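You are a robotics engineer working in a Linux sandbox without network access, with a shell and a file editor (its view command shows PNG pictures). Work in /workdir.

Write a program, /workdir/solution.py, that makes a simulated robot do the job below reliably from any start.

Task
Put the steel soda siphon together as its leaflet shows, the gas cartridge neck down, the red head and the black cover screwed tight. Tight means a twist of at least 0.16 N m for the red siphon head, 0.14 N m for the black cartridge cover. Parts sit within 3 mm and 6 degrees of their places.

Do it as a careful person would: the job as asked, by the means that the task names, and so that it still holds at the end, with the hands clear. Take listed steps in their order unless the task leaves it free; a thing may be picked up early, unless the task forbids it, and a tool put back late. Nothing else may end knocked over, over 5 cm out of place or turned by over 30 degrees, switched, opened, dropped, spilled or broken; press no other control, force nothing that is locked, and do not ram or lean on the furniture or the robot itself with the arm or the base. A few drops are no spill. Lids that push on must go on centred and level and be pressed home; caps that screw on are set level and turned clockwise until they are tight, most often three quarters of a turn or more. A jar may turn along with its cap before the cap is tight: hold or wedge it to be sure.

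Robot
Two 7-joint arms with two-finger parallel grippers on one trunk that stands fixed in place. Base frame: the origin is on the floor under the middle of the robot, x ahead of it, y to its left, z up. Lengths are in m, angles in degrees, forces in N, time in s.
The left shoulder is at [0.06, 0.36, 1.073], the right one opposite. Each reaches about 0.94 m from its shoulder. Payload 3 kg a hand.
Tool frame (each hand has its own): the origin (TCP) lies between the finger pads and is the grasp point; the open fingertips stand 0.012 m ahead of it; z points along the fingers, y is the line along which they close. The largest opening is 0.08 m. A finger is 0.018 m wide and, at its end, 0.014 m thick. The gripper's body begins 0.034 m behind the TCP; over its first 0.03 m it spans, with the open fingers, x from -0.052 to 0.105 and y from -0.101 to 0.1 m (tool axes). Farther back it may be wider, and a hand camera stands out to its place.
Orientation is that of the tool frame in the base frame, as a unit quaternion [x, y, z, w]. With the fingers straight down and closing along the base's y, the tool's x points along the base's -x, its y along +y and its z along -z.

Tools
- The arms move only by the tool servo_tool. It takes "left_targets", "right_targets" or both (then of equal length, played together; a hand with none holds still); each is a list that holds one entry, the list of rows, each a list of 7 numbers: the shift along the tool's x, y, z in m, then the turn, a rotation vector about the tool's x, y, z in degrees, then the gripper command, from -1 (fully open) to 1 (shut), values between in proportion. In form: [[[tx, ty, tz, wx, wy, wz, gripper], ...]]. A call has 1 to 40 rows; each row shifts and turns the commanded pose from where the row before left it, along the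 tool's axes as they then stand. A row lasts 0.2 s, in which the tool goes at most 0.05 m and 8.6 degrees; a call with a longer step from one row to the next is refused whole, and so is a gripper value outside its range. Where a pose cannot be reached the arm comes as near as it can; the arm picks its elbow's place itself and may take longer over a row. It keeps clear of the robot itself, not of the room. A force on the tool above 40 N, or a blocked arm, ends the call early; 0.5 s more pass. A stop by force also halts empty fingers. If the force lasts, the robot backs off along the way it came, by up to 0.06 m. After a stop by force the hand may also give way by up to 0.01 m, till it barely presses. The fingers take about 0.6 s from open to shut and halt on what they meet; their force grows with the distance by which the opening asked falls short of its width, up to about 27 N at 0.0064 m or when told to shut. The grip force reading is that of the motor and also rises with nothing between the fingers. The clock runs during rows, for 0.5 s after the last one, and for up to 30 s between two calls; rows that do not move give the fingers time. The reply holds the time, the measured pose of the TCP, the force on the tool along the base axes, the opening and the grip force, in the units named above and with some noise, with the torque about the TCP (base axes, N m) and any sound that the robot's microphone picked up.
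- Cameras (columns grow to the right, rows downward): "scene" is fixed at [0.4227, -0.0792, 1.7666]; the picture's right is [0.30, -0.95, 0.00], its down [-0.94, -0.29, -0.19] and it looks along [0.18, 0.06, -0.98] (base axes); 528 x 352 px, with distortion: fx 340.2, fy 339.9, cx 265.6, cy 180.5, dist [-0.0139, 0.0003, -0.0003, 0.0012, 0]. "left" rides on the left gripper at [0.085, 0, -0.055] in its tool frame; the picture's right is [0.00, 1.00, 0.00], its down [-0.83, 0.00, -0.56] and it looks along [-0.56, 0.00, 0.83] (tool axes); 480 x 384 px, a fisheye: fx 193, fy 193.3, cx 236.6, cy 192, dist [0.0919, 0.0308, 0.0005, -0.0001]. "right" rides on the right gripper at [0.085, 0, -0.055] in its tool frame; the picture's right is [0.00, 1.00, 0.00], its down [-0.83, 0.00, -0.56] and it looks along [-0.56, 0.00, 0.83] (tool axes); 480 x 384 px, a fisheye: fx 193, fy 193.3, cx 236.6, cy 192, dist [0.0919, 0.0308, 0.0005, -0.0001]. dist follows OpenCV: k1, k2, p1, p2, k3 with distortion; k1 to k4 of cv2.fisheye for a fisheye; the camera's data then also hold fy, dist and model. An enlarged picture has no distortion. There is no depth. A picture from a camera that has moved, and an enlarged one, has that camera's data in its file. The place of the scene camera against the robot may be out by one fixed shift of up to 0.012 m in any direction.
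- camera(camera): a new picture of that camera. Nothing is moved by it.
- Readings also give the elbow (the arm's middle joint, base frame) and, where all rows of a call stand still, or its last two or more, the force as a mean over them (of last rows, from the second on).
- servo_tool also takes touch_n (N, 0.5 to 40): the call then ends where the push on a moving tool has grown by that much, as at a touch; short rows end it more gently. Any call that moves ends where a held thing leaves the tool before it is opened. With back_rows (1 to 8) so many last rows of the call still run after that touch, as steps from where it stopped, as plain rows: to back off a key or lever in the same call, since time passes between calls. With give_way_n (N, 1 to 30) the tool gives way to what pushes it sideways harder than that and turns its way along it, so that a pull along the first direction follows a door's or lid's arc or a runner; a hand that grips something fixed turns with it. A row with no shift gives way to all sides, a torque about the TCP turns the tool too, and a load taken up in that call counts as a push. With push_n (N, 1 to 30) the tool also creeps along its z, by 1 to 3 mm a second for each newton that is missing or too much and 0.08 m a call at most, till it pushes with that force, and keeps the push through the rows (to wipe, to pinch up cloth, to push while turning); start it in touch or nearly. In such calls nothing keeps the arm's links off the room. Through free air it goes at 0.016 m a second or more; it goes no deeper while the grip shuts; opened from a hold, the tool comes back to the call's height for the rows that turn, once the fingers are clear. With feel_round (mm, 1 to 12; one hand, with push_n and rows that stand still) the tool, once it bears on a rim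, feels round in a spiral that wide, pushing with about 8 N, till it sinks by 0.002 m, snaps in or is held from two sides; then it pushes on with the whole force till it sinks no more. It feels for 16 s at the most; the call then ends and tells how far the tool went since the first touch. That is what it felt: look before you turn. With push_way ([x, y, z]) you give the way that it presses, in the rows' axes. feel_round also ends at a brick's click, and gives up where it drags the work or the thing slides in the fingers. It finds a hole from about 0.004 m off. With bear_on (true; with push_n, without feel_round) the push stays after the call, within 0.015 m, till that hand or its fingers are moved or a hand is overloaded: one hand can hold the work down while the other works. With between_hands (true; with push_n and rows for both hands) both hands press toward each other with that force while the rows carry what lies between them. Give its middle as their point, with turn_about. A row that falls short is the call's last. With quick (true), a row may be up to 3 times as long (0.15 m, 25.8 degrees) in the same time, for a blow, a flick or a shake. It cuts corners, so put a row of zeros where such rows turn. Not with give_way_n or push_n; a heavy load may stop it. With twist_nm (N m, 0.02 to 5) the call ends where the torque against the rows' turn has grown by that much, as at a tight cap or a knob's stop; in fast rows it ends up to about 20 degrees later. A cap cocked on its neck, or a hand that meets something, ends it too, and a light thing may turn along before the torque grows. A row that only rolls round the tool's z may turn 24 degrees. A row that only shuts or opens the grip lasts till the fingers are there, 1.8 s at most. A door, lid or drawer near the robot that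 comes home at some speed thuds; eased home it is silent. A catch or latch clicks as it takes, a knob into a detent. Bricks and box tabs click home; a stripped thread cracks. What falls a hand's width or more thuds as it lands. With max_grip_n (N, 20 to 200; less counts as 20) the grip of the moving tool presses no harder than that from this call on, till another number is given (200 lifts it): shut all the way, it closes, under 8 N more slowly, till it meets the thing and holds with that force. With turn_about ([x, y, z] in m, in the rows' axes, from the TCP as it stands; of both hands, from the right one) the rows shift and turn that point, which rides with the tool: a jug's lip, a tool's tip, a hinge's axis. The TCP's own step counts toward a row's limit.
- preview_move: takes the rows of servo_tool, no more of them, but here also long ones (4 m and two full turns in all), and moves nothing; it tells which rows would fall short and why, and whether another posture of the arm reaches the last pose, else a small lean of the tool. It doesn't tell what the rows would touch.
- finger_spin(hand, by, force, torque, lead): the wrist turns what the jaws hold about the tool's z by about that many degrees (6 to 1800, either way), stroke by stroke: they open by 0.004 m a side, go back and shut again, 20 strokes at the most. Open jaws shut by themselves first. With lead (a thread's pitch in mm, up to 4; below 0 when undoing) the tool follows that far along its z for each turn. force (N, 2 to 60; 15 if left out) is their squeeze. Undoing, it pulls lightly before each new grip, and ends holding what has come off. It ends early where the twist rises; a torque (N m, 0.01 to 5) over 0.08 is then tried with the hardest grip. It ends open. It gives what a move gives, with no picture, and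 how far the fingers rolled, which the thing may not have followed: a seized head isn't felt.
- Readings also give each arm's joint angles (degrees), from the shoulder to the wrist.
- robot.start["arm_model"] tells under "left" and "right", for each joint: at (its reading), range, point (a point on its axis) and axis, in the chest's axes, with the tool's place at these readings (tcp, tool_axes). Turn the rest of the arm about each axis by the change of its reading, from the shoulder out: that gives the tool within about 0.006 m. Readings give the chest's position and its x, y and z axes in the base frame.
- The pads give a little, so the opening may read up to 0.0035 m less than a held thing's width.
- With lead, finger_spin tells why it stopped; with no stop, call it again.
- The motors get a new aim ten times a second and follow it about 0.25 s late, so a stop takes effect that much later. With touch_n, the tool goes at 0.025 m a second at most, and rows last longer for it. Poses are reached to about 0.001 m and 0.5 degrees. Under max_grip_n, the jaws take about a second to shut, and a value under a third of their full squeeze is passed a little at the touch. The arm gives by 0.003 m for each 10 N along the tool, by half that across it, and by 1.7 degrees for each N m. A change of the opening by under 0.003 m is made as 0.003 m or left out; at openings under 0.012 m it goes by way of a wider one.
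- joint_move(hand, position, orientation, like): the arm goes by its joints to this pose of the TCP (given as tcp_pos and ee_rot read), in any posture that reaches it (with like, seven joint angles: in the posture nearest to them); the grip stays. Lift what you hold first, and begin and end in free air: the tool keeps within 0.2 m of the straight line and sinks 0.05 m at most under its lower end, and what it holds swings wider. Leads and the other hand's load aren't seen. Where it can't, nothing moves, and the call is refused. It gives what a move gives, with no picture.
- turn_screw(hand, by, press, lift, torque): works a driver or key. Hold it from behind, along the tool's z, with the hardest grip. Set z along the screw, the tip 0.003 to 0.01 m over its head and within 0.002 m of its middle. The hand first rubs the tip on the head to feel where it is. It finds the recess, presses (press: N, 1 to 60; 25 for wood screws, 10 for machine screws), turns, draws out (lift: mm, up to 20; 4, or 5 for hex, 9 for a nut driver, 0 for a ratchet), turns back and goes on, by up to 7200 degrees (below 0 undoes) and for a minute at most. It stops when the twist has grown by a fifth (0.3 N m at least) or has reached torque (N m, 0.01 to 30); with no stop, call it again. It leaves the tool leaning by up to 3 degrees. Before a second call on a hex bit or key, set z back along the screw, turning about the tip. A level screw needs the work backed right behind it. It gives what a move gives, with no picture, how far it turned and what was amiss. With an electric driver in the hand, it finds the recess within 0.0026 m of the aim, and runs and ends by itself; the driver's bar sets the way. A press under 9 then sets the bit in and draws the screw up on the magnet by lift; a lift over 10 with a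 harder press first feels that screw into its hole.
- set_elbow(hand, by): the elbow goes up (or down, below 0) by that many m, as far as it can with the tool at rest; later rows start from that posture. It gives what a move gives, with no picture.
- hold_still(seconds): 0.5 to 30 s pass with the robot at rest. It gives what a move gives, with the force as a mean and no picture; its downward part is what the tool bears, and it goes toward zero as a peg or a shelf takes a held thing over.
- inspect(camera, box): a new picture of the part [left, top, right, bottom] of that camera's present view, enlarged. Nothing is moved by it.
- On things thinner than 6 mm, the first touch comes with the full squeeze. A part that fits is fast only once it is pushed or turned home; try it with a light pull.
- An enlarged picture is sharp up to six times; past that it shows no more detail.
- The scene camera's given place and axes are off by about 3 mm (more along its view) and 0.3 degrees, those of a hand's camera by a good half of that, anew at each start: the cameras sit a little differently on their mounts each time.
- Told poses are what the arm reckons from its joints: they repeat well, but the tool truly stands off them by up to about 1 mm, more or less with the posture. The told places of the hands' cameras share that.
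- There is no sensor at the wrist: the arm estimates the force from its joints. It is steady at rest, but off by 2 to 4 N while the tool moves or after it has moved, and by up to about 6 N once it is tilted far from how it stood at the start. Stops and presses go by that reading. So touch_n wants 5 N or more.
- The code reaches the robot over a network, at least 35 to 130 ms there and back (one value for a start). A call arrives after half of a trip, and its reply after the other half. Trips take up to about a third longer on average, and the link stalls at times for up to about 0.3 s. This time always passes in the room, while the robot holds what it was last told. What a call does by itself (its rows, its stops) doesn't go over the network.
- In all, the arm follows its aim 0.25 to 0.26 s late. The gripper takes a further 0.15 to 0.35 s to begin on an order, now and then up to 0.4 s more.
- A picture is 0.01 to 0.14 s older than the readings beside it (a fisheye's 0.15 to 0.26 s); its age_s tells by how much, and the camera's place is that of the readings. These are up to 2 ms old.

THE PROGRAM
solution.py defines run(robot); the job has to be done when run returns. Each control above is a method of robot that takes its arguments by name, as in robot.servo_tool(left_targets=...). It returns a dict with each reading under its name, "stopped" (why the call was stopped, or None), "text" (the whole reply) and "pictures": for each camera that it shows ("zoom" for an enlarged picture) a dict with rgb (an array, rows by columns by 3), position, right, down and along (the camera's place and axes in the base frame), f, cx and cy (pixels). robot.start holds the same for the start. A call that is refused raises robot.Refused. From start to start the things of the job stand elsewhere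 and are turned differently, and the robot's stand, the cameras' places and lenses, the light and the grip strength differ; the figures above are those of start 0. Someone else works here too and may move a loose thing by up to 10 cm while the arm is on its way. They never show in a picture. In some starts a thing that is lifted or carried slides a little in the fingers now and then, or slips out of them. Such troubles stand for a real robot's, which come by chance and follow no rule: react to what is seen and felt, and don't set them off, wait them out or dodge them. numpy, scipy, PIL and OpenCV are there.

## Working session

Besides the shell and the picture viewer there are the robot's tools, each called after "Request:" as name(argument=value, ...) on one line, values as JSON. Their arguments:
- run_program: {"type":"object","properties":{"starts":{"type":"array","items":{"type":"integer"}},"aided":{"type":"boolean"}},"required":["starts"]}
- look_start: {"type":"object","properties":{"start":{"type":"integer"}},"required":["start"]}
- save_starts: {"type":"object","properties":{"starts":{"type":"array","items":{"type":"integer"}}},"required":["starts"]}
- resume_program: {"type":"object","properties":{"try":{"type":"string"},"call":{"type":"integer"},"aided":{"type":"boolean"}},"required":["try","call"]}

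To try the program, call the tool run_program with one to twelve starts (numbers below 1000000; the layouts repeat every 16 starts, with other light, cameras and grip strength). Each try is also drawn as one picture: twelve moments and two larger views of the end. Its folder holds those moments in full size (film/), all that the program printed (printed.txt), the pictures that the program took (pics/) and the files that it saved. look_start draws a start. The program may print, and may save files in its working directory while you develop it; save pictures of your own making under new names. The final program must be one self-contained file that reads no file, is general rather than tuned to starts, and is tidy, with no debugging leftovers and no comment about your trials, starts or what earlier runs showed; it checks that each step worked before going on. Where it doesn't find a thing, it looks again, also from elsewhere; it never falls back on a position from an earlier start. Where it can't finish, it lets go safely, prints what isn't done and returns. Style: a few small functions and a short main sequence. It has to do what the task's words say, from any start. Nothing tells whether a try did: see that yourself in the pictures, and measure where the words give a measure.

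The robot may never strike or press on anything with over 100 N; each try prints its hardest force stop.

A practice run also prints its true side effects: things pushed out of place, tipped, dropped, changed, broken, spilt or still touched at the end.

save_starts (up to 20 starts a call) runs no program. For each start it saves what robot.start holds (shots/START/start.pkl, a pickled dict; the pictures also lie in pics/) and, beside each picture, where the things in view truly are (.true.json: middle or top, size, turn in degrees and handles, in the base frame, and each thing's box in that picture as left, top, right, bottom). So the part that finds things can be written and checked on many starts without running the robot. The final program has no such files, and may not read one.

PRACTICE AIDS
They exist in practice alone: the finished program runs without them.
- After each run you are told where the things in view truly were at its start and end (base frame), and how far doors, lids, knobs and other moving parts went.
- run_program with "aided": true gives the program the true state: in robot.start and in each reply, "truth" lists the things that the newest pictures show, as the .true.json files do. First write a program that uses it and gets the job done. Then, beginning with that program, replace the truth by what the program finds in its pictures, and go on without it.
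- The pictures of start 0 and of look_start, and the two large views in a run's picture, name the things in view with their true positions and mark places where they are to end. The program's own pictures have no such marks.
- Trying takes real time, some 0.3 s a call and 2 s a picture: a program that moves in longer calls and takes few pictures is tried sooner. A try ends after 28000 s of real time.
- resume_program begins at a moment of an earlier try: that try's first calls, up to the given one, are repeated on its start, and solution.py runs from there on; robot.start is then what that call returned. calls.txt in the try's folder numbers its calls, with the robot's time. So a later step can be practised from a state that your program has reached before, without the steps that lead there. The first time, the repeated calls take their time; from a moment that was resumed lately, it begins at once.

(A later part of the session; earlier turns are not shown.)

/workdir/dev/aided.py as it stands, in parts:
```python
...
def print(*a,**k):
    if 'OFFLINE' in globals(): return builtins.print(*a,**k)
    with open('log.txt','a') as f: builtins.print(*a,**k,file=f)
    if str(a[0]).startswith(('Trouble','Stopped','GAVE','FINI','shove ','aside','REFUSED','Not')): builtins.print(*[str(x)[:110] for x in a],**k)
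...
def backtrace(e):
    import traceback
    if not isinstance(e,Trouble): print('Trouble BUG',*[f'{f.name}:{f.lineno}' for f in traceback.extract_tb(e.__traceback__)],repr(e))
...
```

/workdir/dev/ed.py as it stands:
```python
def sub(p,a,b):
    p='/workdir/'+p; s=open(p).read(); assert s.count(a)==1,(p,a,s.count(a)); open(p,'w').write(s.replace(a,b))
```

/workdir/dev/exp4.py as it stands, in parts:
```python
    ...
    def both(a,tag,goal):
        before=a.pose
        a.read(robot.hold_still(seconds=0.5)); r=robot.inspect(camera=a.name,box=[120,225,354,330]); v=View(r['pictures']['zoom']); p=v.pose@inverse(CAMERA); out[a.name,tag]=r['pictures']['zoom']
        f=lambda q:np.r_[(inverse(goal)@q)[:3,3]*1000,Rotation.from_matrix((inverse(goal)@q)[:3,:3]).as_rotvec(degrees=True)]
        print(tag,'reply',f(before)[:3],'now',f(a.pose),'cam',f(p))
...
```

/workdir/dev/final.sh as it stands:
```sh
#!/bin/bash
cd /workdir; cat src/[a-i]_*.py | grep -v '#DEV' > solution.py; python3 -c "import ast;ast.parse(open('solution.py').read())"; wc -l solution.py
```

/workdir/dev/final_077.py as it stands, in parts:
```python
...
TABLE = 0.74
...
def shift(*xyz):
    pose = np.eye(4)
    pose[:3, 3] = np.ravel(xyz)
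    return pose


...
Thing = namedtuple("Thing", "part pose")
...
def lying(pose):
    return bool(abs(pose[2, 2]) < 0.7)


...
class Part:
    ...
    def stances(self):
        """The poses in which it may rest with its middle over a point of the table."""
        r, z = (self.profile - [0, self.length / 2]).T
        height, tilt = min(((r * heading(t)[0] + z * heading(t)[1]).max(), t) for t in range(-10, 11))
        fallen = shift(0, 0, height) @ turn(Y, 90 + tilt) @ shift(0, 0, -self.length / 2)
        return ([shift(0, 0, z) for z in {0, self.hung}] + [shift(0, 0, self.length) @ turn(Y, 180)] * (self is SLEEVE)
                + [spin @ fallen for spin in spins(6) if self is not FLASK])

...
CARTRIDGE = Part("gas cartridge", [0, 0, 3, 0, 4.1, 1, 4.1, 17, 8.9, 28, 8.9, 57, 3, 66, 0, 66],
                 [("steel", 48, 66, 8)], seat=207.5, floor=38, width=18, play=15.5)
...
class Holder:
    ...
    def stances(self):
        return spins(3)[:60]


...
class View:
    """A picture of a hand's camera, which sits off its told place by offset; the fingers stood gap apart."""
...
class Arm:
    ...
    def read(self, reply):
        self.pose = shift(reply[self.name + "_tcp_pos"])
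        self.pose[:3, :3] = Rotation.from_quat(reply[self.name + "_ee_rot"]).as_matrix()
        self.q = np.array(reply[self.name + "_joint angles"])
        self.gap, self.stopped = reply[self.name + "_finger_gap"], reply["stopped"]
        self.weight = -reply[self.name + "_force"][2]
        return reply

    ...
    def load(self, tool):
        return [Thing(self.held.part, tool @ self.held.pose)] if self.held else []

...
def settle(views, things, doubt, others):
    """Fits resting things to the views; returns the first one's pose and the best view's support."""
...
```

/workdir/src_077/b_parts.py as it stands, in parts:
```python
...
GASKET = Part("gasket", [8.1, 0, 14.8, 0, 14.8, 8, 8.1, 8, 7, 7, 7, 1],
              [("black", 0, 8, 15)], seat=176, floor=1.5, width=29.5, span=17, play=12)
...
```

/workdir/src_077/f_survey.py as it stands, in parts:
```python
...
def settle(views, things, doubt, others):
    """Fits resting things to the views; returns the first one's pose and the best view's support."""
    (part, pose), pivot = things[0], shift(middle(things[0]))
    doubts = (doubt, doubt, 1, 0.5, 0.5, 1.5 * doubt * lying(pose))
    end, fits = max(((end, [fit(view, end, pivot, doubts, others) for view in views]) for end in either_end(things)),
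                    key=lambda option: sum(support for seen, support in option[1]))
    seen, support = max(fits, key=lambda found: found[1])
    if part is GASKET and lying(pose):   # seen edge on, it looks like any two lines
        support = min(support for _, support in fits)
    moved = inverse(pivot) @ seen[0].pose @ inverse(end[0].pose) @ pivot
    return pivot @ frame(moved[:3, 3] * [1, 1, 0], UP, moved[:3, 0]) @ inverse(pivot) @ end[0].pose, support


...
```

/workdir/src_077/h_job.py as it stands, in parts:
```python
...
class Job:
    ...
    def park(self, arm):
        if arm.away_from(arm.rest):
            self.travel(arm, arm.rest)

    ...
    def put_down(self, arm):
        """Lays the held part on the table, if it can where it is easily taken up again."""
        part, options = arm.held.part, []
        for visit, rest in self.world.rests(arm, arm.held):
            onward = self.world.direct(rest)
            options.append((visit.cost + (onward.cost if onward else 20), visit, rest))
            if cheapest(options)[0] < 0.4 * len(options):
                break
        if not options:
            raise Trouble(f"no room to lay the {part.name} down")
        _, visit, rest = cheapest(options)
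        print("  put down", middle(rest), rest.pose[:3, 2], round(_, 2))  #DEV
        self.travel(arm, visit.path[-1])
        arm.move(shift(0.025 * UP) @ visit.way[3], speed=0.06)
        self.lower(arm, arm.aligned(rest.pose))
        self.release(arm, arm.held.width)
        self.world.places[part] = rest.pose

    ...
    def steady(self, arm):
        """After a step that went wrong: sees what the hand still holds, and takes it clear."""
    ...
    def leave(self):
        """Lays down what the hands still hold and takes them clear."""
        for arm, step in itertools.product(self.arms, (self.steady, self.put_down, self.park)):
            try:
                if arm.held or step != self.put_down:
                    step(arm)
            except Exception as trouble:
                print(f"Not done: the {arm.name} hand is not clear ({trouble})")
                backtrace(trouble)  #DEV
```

View /workdir/dev/a.png

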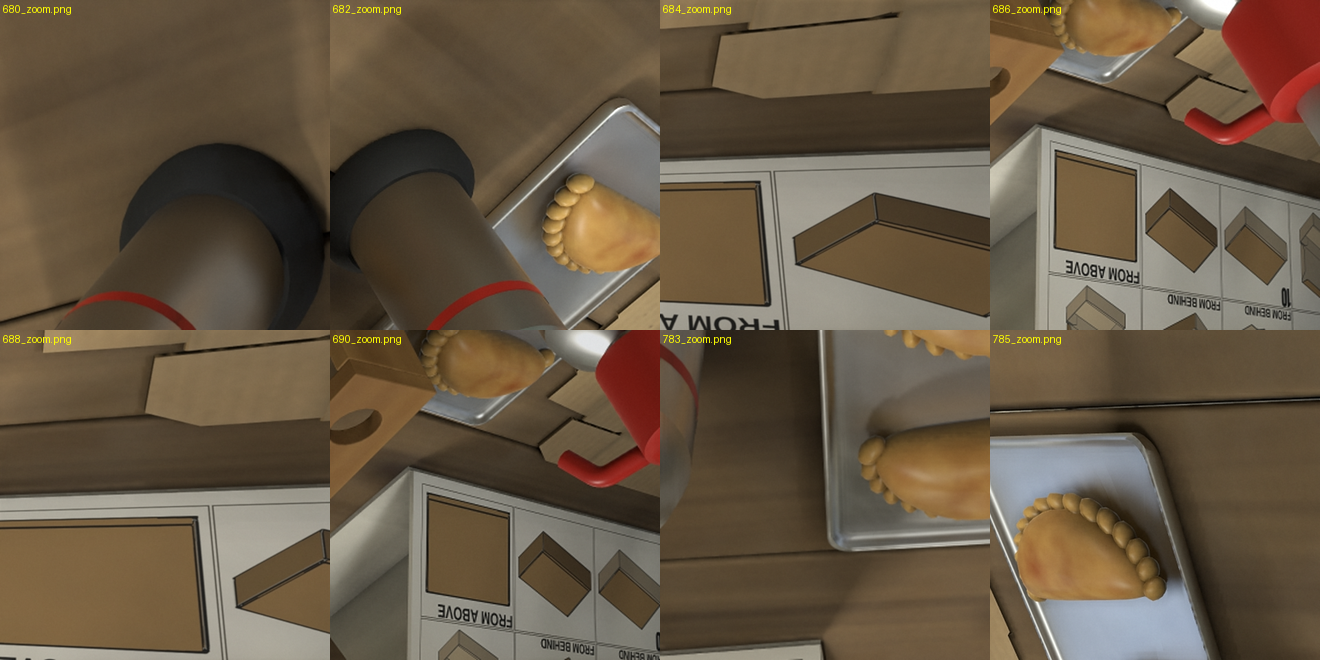

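```bash
cd /workdir && ls runs/*/log.txt | wc -l; grep -h "find gas cartridge True" runs/0[4-6]*/log.txt | awk '{print $NF}' | sort -n | uniq -c | awk '{printf "%s:%s ",$2,$1}'; echo; grep -H -A6 "find gas cartridge True.* 0\.[5-9]" runs/0[4-6]*/log.txt | grep "find gas cartridge True.* 0\.[5-9]\|SURVEY" | sed 's/runs.//; s/.log.txt//' | cut -c1-150 | tail -60; echo; for p in "gas cartridge False" "brass valve True" "brass valve False" "white sleeve True" "gasket False" "black cover True" "blue riser tube True"; do echo -n "$p: "; grep -h "find $p" runs/0[4-6]*/log.txt | awk '{printf "%.2f\n", int($NF*20)/20}' | sort -n | uniq -c | awk '{printf "%s:%s ",$2,$1}'; echo; done
```

```text
91
0.16:1 0.19:2 0.22:2 0.24:2 0.25:2 0.26:2 0.27:1 0.28:2 0.3:1 0.32:1 0.33:1 0.34:1 0.35:2 0.36:3 0.37:1 0.38:1 0.41:3 0.43:3 0.45:2 0.47:2 0.48:1 0.5:3 0.51:2 0.56:1 0.6:1 0.68:1 0.69:1 0.7:1 0.72:1 
053_start94:  find gas cartridge True [0.69 0.21] 0.72
053_start94-SURVEY errors  flask 2/0 ridge 1/89 cover 1/0 holder 3
053_start94:  find gas cartridge True [0.64 0.17] 0.56
053_start94-SURVEY errors  flask 1/0 ridge 2/89 cover 1/0 holder 3
053_start94:  find gas cartridge True [0.76 0.01] 0.6
053_start94-SURVEY errors  flask 2/0 ridge 2/89 cover 0/0 holder 1
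061_start121:  find gas cartridge True [0.98 0.5 ] 0.37
062_start120:  find gas cartridge True [0.91 0.28] 0.51
062_start120-SURVEY errors  flask 4/0 valve 5/0 ridge 1976/83 cover 5/90 holder 3
062_start120:  find gas cartridge True [0.92 0.31] 0.5
062_start120:  find gas cartridge True [0.91 0.34] 0.5
062_start120-SURVEY errors  flask 4/0 valve 0/0 ridge 1976/83 cover 4/90 holder 3
062_start120:  find gas cartridge True [0.91 0.38] 0.51
062_start120-SURVEY errors  flask 1/0 valve 5/0 ridge 1975/89 cover 5/90 holder 1
062_start120:  find gas cartridge True [0.92 0.34] 0.5
062_start120-SURVEY errors  flask 1/0 valve 0/0 ridge 1984/98 cover 4/90 holder 3
062_start124:  find gas cartridge True [ 0.58 -0.1 ] 0.69
062_start124-SURVEY errors  flask 1/0 ridge 1/91 cover 1/0 holder 2
062_start126:  find gas cartridge True [ 0.77 -0.09] 0.68
062_start126-SURVEY errors  flask 3/0 ridge 21/95 cover 2/91 holder 1
062_start126:  find gas cartridge True [ 0.77 -0.03] 0.38
062_start126:  find gas cartridge True [ 0.76 -0.  ] 0.19
062_start126-SURVEY errors  flask 2/0 cover 2/91 holder 5
062_start126:  find gas cartridge True [ 0.77 -0.11] 0.7
062_start126-SURVEY errors  flask 2/0 ridge 2/91 cover 2/90 holder 5

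gas cartridge False: 0.10:3 0.15:5 0.20:11 0.25:8 0.30:4 0.50:1 0.55:7 0.60:12 0.65:18 0.70:30 0.75:53 0.80:45 0.85:3 
brass valve True: 0.65:1 0.75:3 0.85:1 
brass valve False: 0.70:9 0.75:50 0.80:79 0.85:26 0.90:1 
white sleeve True: 0.15:7 0.20:14 0.25:11 0.30:10 0.35:4 0.40:2 0.75:2 0.80:1 
gasket False: 0.05:1 0.10:7 0.15:33 0.20:23 0.25:11 0.30:16 0.35:5 0.40:1 0.75:11 0.80:29 0.85:37 0.90:17 
black cover True: 0.10:2 0.15:7 0.20:14 0.25:23 0.30:11 0.35:11 0.45:10 0.60:7 0.65:43 0.70:87 0.75:48 0.80:7 
blue riser tube True: 0.25:1 0.30:1 0.55:1 0.60:1 0.65:5 0.70:5 
```

```bash
cd /workdir && dev/final.sh >/dev/null && cat > dev/t64.py <<'E'
import json,sys
from PIL import Image
exec(open('/workdir/dev/final_077.py').read())
def view(n):
    d=json.load(open(f'/workdir/runs/077_start137/pics/{n}_zoom.json')); d['rgb']=np.array(Image.open(f'/workdir/runs/077_start137/pics/{n}_zoom.png').convert('RGB')); return View(d)
for a,b in ((684,686),(688,690),(783,785)):
    vs=[view(a),view(b)]; L=vs[0].lens; h,w=vs[0].rgb.shape[:2]
    ray=vs[0].pose[:3,:3]@np.array([(w/2-L['cx'])/L['f'],(h/2-L['cy'])/L['f'],1]); c=vs[0].eye+ray*(0.749-vs[0].eye[2])/ray[2]; c[2]=TABLE
    best=sorted(((settle(vs,[Thing(CARTRIDGE,shift(c)@st)],5,[])[1],k) for k,st in enumerate(CARTRIDGE.stances()) if lying(st) and k<32),reverse=True)[:3]
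    st=CARTRIDGE.stances()[best[0][1]]
    print(a,c.round(3),best,[round(settle([v],[Thing(CARTRIDGE,shift(c)@st)],5,[])[1],2) for v in vs])
E
python3 dev/t64.py
```

```text
684 [0.914 0.461 0.74 ] [(np.float64(0.41430906853136157), 20), (np.float64(0.41375961409814566), 13), (np.float64(0.4129982269928437), 19)] [np.float64(0.27), np.float64(0.41)]
688 [0.91  0.425 0.74 ] [(np.float64(0.5163611431278996), 18), (np.float64(0.5158570274361365), 20), (np.float64(0.5155329616514659), 19)] [np.float64(0.42), np.float64(0.52)]
783 [0.823 0.214 0.74 ] [(np.float64(0.39230033555405), 31), (np.float64(0.39230033555405), 1), (np.float64(0.3577716403226598), 5)] [np.float64(0.29), np.float64(0.39)]
```

```bash
cd /workdir && for p in "flask False" "red head True" "red head False" "white sleeve False" "blue riser tube False" "black cover False" "gasket True"; do echo -n "$p: "; grep -h "find $p" runs/0[4-6]*/log.txt | awk '{printf "%.2f\n", int($NF*20)/20}' | sort -n | uniq -c | awk '{printf "%s:%s ",$2,$1}'; echo; done; grep -H "find.* 0\.5[0-5]\?$" runs/0[4-6]*/log.txt | cut -c6-120
```

```text
flask False: 0.15:8 0.20:5 0.55:7 0.60:24 0.65:78 0.70:87 0.75:16 
red head True: 0.20:22 0.25:11 0.30:6 0.35:5 0.40:2 0.60:11 0.65:51 0.70:44 0.75:29 0.80:4 
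red head False: 0.10:2 0.15:12 0.20:11 0.25:12 0.35:1 0.65:8 0.70:2 
white sleeve False: 0.10:1 0.15:6 0.20:15 0.25:13 0.30:7 0.80:19 0.85:31 0.90:2 
blue riser tube False: 0.75:1 0.80:16 0.85:44 0.90:8 
black cover False: 0.10:8 0.15:7 0.20:11 0.25:25 0.30:16 0.35:6 0.50:1 
gasket True: 0.10:2 0.15:6 0.20:11 0.25:8 0.30:8 0.35:1 0.45:2 0.50:3 0.55:1 0.60:1 0.65:2 0.70:4 0.75:2 
040_start51/log.txt:  find flask 0.16 0.52
045_start62/log.txt:  find gas cartridge 0.45 0.51
047_start72/log.txt:  find flask 0.09 0.55
058_start112/log.txt:  find flask False [0.64 0.01] 0.55
058_start116/log.txt:  find gas cartridge False [ 0.56 -0.06] 0.54
060_start116/log.txt:  find gas cartridge False [ 0.56 -0.05] 0.55
062_start120/log.txt:  find gasket True [ 1.02 -0.35] 0.54
062_start120/log.txt:  find gas cartridge True [0.91 0.28] 0.51
062_start120/log.txt:  find gas cartridge True [0.92 0.31] 0.5
062_start120/log.txt:  find gas cartridge True [0.91 0.34] 0.5
062_start120/log.txt:  find gas cartridge True [0.91 0.38] 0.51
062_start120/log.txt:  find gas cartridge True [0.92 0.34] 0.5
062_start124/log.txt:  find black cover False [0.87 0.22] 0.53
062_start125/log.txt:  find gasket True [ 0.69 -0.29] 0.51
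062_start125/log.txt:  find gasket True [ 0.5  -0.26] 0.52
```

```bash
cd /workdir && python3 - <<'E'
import sys; sys.path.insert(0,'dev')
from ed import sub
sub('src/f_survey.py','''    if part is GASKET and lying(pose):   # seen edge on, it looks like any two lines
        support = min(support for _, support in fits)
''','''    if part in (GASKET, CARTRIDGE) and lying(pose):   # seen from the side, these look like any two lines
        support = max(min(support for _, support in fits), (support - 0.04) * (part is CARTRIDGE))
''')
sub('src/h_job.py','''        """Lays down what the hands still hold and takes them clear."""
        for arm, step in itertools.product(self.arms, (self.steady, self.put_down, self.park)):
            try:
                if arm.held or step != self.put_down:
                    step(arm)
            except Exception as trouble:
                print(f"Not done: the {arm.name} hand is not clear ({trouble})")
                backtrace(trouble)  #DEV
''','''        """Lays down what the hands still hold, returns the holder and takes the hands clear."""
        def clear(arm):
            self.steady(arm)
            if arm.held:
                self.put_down(arm)
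            self.park(arm)

        hands = [functools.partial(clear, arm) for arm in self.arms]
        for step in (*hands, self.put_back, *hands):
            try:
                step()
            except Exception as trouble:
                print("Trouble while clearing up:", trouble)
                backtrace(trouble)  #DEV
''')
E
grep -n "Not done" src/*.py; cat src/i_main.py
```

```text
src/i_main.py:15:        print(f"Not done: the {part.name} is not in its place")
src/i_main.py:17:        print("Not done: the tube holder is not back in its place")


def run(robot):
    job = Job(robot)
    try:
        job.persist(job.prepare)
        while job.to_do:
            job.persist(job.mount)
            job.persist(job.put_back)
            finished(job, job.world.mounted[-1])  #DEV
    except Trouble as trouble:
        print("Stopped:", trouble)
    job.leave()
    for part in job.to_do:
        print(f"Not done: the {part.name} is not in its place")
    if np.linalg.norm(job.world.borrowed) > 0.045:
        print("Not done: the tube holder is not back in its place")
```

```bash
cd /workdir && python3 - <<'E'
import sys; sys.path.insert(0,'dev')
from ed import sub
s=open('src/h_job.py').read(); a=s.index('        def clear(arm):')
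s=s[:a]+'''        def both(step):
            return [functools.partial(step, arm) for arm in self.arms]

        for step in (*both(self.steady), *both(self.put_down), self.put_back, *both(self.steady), *both(self.park)):
            try:
                step()
            except Exception as trouble:
                print("Not done while clearing up:", trouble)
                backtrace(trouble)  #DEV
'''
open('src/h_job.py','w').write(s)
sub('src/h_job.py','''        """Lays the held part on the table, if it can where it is easily taken up again."""
''','''        """Lays what the hand holds on the table, if it can where it is easily taken up again."""
        if not arm.held:
            return
''')
E
tail -20 src/h_job.py; dev/final.sh; awk 'length>125{print FILENAME": "FNR}' solution.py; cp solution.py dev/final_079.py
```

```text
        """Finds everything that the job needs."""
        if not self.surveys:
            for arm in self.arms:
                arm.calibrate()
            self.survey()
        for part in ORDER:
            if part not in self.world.places:
                raise Trouble(f"the {part.name} is not to be seen")

    def leave(self):
        """Lays down what the hands still hold, returns the holder and takes the hands clear."""
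        def both(step):
            return [functools.partial(step, arm) for arm in self.arms]

        for step in (*both(self.steady), *both(self.put_down), self.put_back, *both(self.steady), *both(self.park)):
            try:
                step()
            except Exception as trouble:
                print("Not done while clearing up:", trouble)
                backtrace(trouble)  #DEV
1541 solution.py
```

Request:
run_program(starts=[139,140,141,142,143,144])

```text
start 139: the program ran to its end; ended at 1220 s after 658 calls; force stops 0; side effects: none; picture: runs/079_start139/film.png
truly, at the start (base frame, m): steel siphon flask middle [0.765, -0.057, 0.822], turned -87.0 degrees; white level sleeve middle [0.747, 0.049, 0.864], turned -92.0 degrees; blue riser tube middle [0.803, 0.048, 0.824], turned -92.0 degrees; siphon gasket middle [0.886, 0.124, 0.744], turned -169.0 degrees; brass gas valve middle [0.61, -0.143, 0.756], turned 39.0 degrees; gas cartridge middle [0.564, 0.055, 0.773], turned -49.0 degrees; red siphon head middle [0.611, -0.041, 0.76], turned 131.0 degrees; black cartridge cover middle [0.652, 0.13, 0.756], turned -48.0 degrees; empanada middle [0.647, 0.275, 0.759], turned -86.0 degrees; cartridge holder middle [0.705, -0.165, 0.753], turned -90.0 degrees; empanada middle [0.73, 0.275, 0.759], turned -93.0 degrees; baking tray middle [0.725, 0.275, 0.745], turned -90.0 degrees; tube holder middle [0.775, 0.049, 0.81], turned -92.0 degrees; empanada box left front ear middle [0.596, 0.442, 0.741], turned to -0.0 degrees (shut 90.0, open 0.0); empanada box inner wall middle [0.725, 0.393, 0.741], turned to 0.0 degrees (shut 90.0, open 0.0); empanada middle [0.813, 0.275, 0.759], turned -88.0 degrees
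truly, at the end (base frame, m): steel siphon flask middle [0.736, -0.05, 0.822], turned 167.0 degrees; white level sleeve middle [0.736, -0.05, 0.889], turned 167.0 degrees; blue riser tube middle [0.736, -0.05, 0.858], turned -151.0 degrees; siphon gasket middle [0.737, -0.051, 0.92], turned 131.0 degrees; brass gas valve middle [0.736, -0.05, 0.951], turned 85.0 degrees; gas cartridge middle [0.736, -0.049, 0.98], turned 0.0 degrees; red siphon head middle [0.736, -0.053, 0.925], turned 94.0 degrees; black cartridge cover middle [0.736, -0.05, 0.984], turned 169.0 degrees; empanada box left front ear middle [0.596, 0.442, 0.741], turned to -0.0 degrees (shut 90.0, open 0.0); empanada box left side middle [0.596, 0.543, 0.741], turned to 0.0 degrees (shut 90.0, open 0.0)
truly, parts that move: empanada box left front ear turns from 90 (shut) to 0 (open) degrees: -0 at the start, -0 to -0 on the way, -0 at the end; empanada box inner wall turns from 90 (shut) to 0 (open) degrees: 0 at the start, 0 to 0 on the way, 0 at the end; empanada box wall top turns from 90 (shut) to 0 (open) degrees: -0 at the start, -0 to -0 on the way, -0 at the end; empanada box left side turns from 90 (shut) to 0 (open) degrees: 0 at the start, 0 to 0 on the way, 0 at the end; empanada box front wall turns from 90 (shut) to 0 (open) degrees: -0 at the start, -0 to -0 on the way, -0 at the end; empanada box right front ear turns from 90 (shut) to 0 (open) degrees: -0 at the start, -0 to -0 on the way, -0 at the end

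start 140: the program ran to its end; ended at 1020 s after 615 calls; force stops 0; side effects: none; picture: runs/079_start140/film.png
truly, at the start (base frame, m): steel siphon flask middle [0.743, 0.061, 0.822], turned -160.0 degrees; white level sleeve middle [0.788, 0.173, 0.864], turned -83.0 degrees; blue riser tube middle [0.843, 0.179, 0.824], turned -83.0 degrees; siphon gasket middle [0.867, -0.095, 0.744], turned 17.0 degrees; brass gas valve middle [0.769, -0.033, 0.756], turned 107.0 degrees; gas cartridge middle [0.561, -0.068, 0.773], turned 39.0 degrees; red siphon head middle [0.603, 0.242, 0.76], turned 98.0 degrees; black cartridge cover middle [0.643, 0.117, 0.756], turned 102.0 degrees; cartridge holder middle [0.705, -0.065, 0.753], turned -90.0 degrees; empanada middle [0.647, 0.375, 0.759], turned -86.0 degrees; empanada middle [0.73, 0.375, 0.759], turned -93.0 degrees; baking tray middle [0.725, 0.375, 0.745], turned -90.0 degrees; tube holder middle [0.815, 0.176, 0.81], turned -83.0 degrees; empanada middle [0.813, 0.375, 0.759], turned -88.0 degrees
truly, at the end (base frame, m): steel siphon flask middle [0.765, 0.06, 0.822], turned -168.0 degrees; brass gas valve middle [0.765, 0.06, 0.951], turned 85.0 degrees; gas cartridge middle [0.765, 0.06, 0.98], turned -36.0 degrees; red siphon head middle [0.767, 0.058, 0.925], turned 147.0 degrees; black cartridge cover middle [0.765, 0.06, 0.984], turned -153.0 degrees; empanada box left front ear middle [0.596, 0.542, 0.741], turned to -0.0 degrees (shut 90.0, open 0.0); empanada middle [0.647, 0.375, 0.759], turned -86.0 degrees
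truly, parts that move: empanada box inner wall turns from 90 (shut) to 0 (open) degrees: 0 at the start, 0 to 0 on the way, 0 at the end; empanada box left front ear turns from 90 (shut) to 0 (open) degrees: -0 at the start, -0 to -0 on the way, -0 at the end; empanada box wall top turns from 90 (shut) to 0 (open) degrees: -0 at the start, -0 to -0 on the way, -0 at the end
Trouble: stopped in row 1 (left hand): the held thing left the tool; the commanded pose is now the measured one

start 141: the program ran to its end; ended at 1119 s after 607 calls; force stops 0; side effects: none; picture: runs/079_start141/film.png
truly, at the start (base frame, m): steel siphon flask middle [0.716, -0.044, 0.822], turned 89.0 degrees; white level sleeve middle [0.762, 0.111, 0.864], turned -95.0 degrees; blue riser tube middle [0.818, 0.106, 0.824], turned -95.0 degrees; siphon gasket middle [0.62, 0.113, 0.744], turned 41.0 degrees; brass gas valve middle [0.623, -0.009, 0.756], turned -142.0 degrees; gas cartridge middle [0.532, 0.006, 0.773], turned 73.0 degrees; red siphon head middle [0.832, -0.005, 0.76], turned -108.0 degrees; black cartridge cover middle [0.792, -0.161, 0.756], turned 168.0 degrees; empanada middle [0.647, 0.275, 0.759], turned -86.0 degrees; cartridge holder middle [0.705, -0.165, 0.753], turned -90.0 degrees; empanada middle [0.73, 0.275, 0.759], turned -93.0 degrees; tube holder middle [0.79, 0.109, 0.81], turned -95.0 degrees; baking tray middle [0.725, 0.275, 0.745], turned -90.0 degrees; empanada box left front ear middle [0.596, 0.442, 0.741], turned to -0.0 degrees (shut 90.0, open 0.0); empanada middle [0.813, 0.275, 0.759], turned -88.0 degrees; empanada box inner wall middle [0.725, 0.393, 0.741], turned to 0.0 degrees (shut 90.0, open 0.0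)
truly, at the end (base frame, m): steel siphon flask middle [0.683, 0.159, 0.822], turned -57.0 degrees; white level sleeve middle [0.684, 0.159, 0.889], turned 64.0 degrees; blue riser tube middle [0.684, 0.158, 0.858], turned 76.0 degrees; siphon gasket middle [0.683, 0.159, 0.92], turned -148.0 degrees; brass gas valve middle [0.684, 0.158, 0.951], turned -173.0 degrees; gas cartridge middle [0.684, 0.157, 0.98], turned 39.0 degrees; red siphon head middle [0.682, 0.156, 0.925], turned 71.0 degrees; black cartridge cover middle [0.683, 0.159, 0.984], turned 100.0 degrees; empanada box left front ear middle [0.596, 0.442, 0.741], turned to -0.0 degrees (shut 90.0, open 0.0); empanada box left side middle [0.596, 0.543, 0.741], turned to 0.0 degrees (shut 90.0, open 0.0)
truly, parts that move: empanada box left front ear turns from 90 (shut) to 0 (open) degrees: -0 at the start, -0 to -0 on the way, -0 at the end; empanada box inner wall turns from 90 (shut) to 0 (open) degrees: 0 at the start, 0 to 0 on the way, 0 at the end; empanada box wall top turns from 90 (shut) to 0 (open) degrees: -0 at the start, -0 to -0 on the way, -0 at the end; empanada box left side turns from 90 (shut) to 0 (open) degrees: 0 at the start, 0 to 0 on the way, 0 at the end; empanada box front wall turns from 90 (shut) to 0 (open) degrees: -0 at the start, -0 to -0 on the way, -0 at the end

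start 142: the program ran to its end; ended at 1027 s after 608 calls; force stops 0; side effects: none; picture: runs/079_start142/film.png
truly, at the start (base frame, m): steel siphon flask middle [0.682, -0.035, 0.822], turned -97.0 degrees; white level sleeve middle [0.692, 0.083, 0.864], turned -80.0 degrees; blue riser tube middle [0.748, 0.093, 0.824], turned -80.0 degrees; siphon gasket middle [0.568, -0.15, 0.744], turned -159.0 degrees; brass gas valve middle [0.725, -0.212, 0.756], turned 66.0 degrees; gas cartridge middle [0.67, 0.179, 0.773], turned 8.0 degrees; red siphon head middle [0.524, 0.1, 0.76], turned -17.0 degrees; black cartridge cover middle [0.761, -0.135, 0.756], turned -132.0 degrees; empanada middle [0.597, 0.275, 0.759], turned -86.0 degrees; empanada middle [0.68, 0.275, 0.759], turned -93.0 degrees; tube holder middle [0.72, 0.088, 0.81], turned -80.0 degrees; baking tray middle [0.675, 0.275, 0.745], turned -90.0 degrees; empanada middle [0.763, 0.275, 0.759], turned -88.0 degrees; empanada box inner wall middle [0.675, 0.393, 0.741], turned to 0.0 degrees (shut 90.0, open 0.0); empanada box wall top middle [0.675, 0.418, 0.741], turned to -0.0 degrees (shut 90.0, open 0.0); empanada box left front ear middle [0.546, 0.442, 0.741], turned to -0.0 degrees (shut 90.0, open 0.0)
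truly, at the end (base frame, m): steel siphon flask middle [0.735, -0.015, 0.822], turned 92.0 degrees; white level sleeve middle [0.735, -0.015, 0.889], turned 92.0 degrees; blue riser tube middle [0.735, -0.015, 0.858], turned 115.0 degrees; brass gas valve middle [0.735, -0.015, 0.951], turned -44.0 degrees; gas cartridge middle [0.735, -0.016, 0.98], turned -87.0 degrees; red siphon head middle [0.738, -0.014, 0.925], turned -168.0 degrees; black cartridge cover middle [0.735, -0.015, 0.984], turned 40.0 degrees; empanada box left front ear middle [0.546, 0.442, 0.741], turned to -0.0 degrees (shut 90.0, open 0.0); empanada box left side middle [0.546, 0.543, 0.741], turned to 0.0 degrees (shut 90.0, open 0.0)
truly, parts that move: empanada box inner wall turns from 90 (shut) to 0 (open) degrees: 0 at the start, 0 to 0 on the way, 0 at the end; empanada box wall top turns from 90 (shut) to 0 (open) degrees: -0 at the start, -0 to -0 on the way, -0 at the end; empanada box left front ear turns from 90 (shut) to 0 (open) degrees: -0 at the start, -0 to -0 on the way, -0 at the end; empanada box left side turns from 90 (shut) to 0 (open) degrees: 0 at the start, 0 to 0 on the way, 0 at the end; empanada box front wall turns from 90 (shut) to 0 (open) degrees: -0 at the start, -0 to -0 on the way, -0 at the end

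start 143: the program ran to its end; ended at 1040 s after 619 calls; force stops 0; side effects: none; picture: runs/079_start143/film.png
truly, at the start (base frame, m): steel siphon flask middle [0.691, 0.061, 0.822], turned -101.0 degrees; white level sleeve middle [0.602, 0.192, 0.864], turned -102.0 degrees; blue riser tube middle [0.657, 0.181, 0.824], turned -102.0 degrees; siphon gasket middle [0.711, -0.13, 0.744], turned -15.0 degrees; brass gas valve middle [0.739, 0.158, 0.756], turned 166.0 degrees; gas cartridge middle [0.843, 0.194, 0.773], turned -86.0 degrees; red siphon head middle [0.545, 0.024, 0.76], turned 72.0 degrees; black cartridge cover middle [0.812, -0.08, 0.756], turned -152.0 degrees; cartridge holder middle [0.655, -0.065, 0.753], turned -90.0 degrees; empanada middle [0.597, 0.375, 0.759], turned -86.0 degrees; empanada middle [0.68, 0.375, 0.759], turned -93.0 degrees; baking tray middle [0.675, 0.375, 0.745], turned -90.0 degrees; empanada box left front ear middle [0.546, 0.542, 0.741], turned to -0.0 degrees (shut 90.0, open 0.0); tube holder middle [0.629, 0.186, 0.81], turned -102.0 degrees; empanada box inner wall middle [0.675, 0.493, 0.741], turned to 0.0 degrees (shut 90.0, open 0.0); empanada box wall top middle [0.675, 0.518, 0.741], turned to -0.0 degrees (shut 90.0, open 0.0)
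truly, at the end (base frame, m): steel siphon flask middle [0.708, 0.066, 0.822], turned 66.0 degrees; white level sleeve middle [0.709, 0.066, 0.889], turned 56.0 degrees; blue riser tube middle [0.709, 0.066, 0.858], turned 78.0 degrees; siphon gasket middle [0.709, 0.066, 0.92], turned 155.0 degrees; gas cartridge middle [0.708, 0.066, 0.98], turned -164.0 degrees; red siphon head middle [0.706, 0.068, 0.925], turned -43.0 degrees; black cartridge cover middle [0.708, 0.066, 0.984], turned 44.0 degrees; empanada middle [0.597, 0.375, 0.759], turned -86.0 degrees; empanada box left front ear middle [0.546, 0.542, 0.741], turned to -0.0 degrees (shut 90.0, open 0.0)
truly, parts that move: empanada box left front ear turns from 90 (shut) to 0 (open) degrees: -0 at the start, -0 to -0 on the way, -0 at the end; empanada box inner wall turns from 90 (shut) to 0 (open) degrees: 0 at the start, 0 to 0 on the way, 0 at the end; empanada box wall top turns from 90 (shut) to 0 (open) degrees: -0 at the start, -0 to -0 on the way, -0 at the end
Trouble: stopped in row 17 (right hand): the held thing left the tool; the commanded pose is now the measured one

start 144: the program ran to its end; ended at 958 s after 562 calls; force stops 0; side effects: none; picture: runs/079_start144/film.png
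truly, at the start (base frame, m): steel siphon flask middle [0.619, -0.069, 0.822], turned 106.0 degrees; white level sleeve middle [0.736, 0.046, 0.864], turned -88.0 degrees; blue riser tube middle [0.792, 0.048, 0.824], turned -88.0 degrees; siphon gasket middle [0.758, -0.229, 0.744], turned 133.0 degrees; brass gas valve middle [0.541, -0.176, 0.756], turned 177.0 degrees; gas cartridge middle [0.618, 0.142, 0.773], turned -106.0 degrees; red siphon head middle [0.788, -0.126, 0.76], turned 85.0 degrees; black cartridge cover middle [0.538, -0.056, 0.756], turned -92.0 degrees; empanada middle [0.597, 0.275, 0.759], turned -86.0 degrees; empanada middle [0.68, 0.275, 0.759], turned -93.0 degrees; baking tray middle [0.675, 0.275, 0.745], turned -90.0 degrees; empanada middle [0.763, 0.275, 0.759], turned -88.0 degrees; tube holder middle [0.764, 0.047, 0.81], turned -88.0 degrees; empanada box inner wall middle [0.675, 0.393, 0.741], turned to 0.0 degrees (shut 90.0, open 0.0); empanada box wall top middle [0.675, 0.418, 0.741], turned to -0.0 degrees (shut 90.0, open 0.0); cartridge holder middle [0.655, -0.165, 0.753], turned -90.0 degrees
truly, at the end (base frame, m): steel siphon flask middle [0.657, -0.01, 0.822], turned -41.0 degrees; white level sleeve middle [0.657, -0.011, 0.889], turned 111.0 degrees; blue riser tube middle [0.657, -0.011, 0.858], turned 88.0 degrees; siphon gasket middle [0.657, -0.011, 0.92], turned 7.0 degrees; gas cartridge middle [0.657, -0.012, 0.98], turned -174.0 degrees; red siphon head middle [0.656, -0.007, 0.925], turned -89.0 degrees; black cartridge cover middle [0.657, -0.01, 0.984], turned 5.0 degrees; empanada box left front ear middle [0.546, 0.442, 0.741], turned to -0.0 degrees (shut 90.0, open 0.0); empanada box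 left side middle [0.546, 0.543, 0.741], turned to 0.0 degrees (shut 90.0, open 0.0)
truly, parts that move: empanada box inner wall turns from 90 (shut) to 0 (open) degrees: 0 at the start, 0 to 0 on the way, 0 at the end; empanada box wall top turns from 90 (shut) to 0 (open) degrees: -0 at the start, -0 to -0 on the way, -0 at the end; empanada box left front ear turns from 90 (shut) to 0 (open) degrees: -0 at the start, -0 to -0 on the way, -0 at the end; empanada box front wall turns from 90 (shut) to 0 (open) degrees: -0 at the start, -0 to -0 on the way, -0 at the end; empanada box left side turns from 90 (shut) to 0 (open) degrees: 0 at the start, 0 to 0 on the way, 0 at the end
```

```bash
cd /workdir && rm -rf src_079; cp -r src src_079; cat > dev/chk.py <<'E'
# montage of the zooms taken before each press/screw (top of the siphon), to see that every part went in
import sys,glob,os
from PIL import Image
fs=sorted(glob.glob(f'/workdir/runs/{sys.argv[1]}/pics/*_zoom.png'),key=lambda f:int(os.path.basename(f).split('_')[0]))
fs=fs[int(sys.argv[2]):]; n=12; s=105
im=Image.new('RGB',(n*s,-(-len(fs)//n)*s))
for k,f in enumerate(fs): im.paste(Image.open(f).convert('RGB').resize((s,s)),(k%n*s,k//n*s))
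im.save('/workdir/dev/a.png')
E
python3 dev/chk.py 079_start144 18
```

```text
(no output)
```

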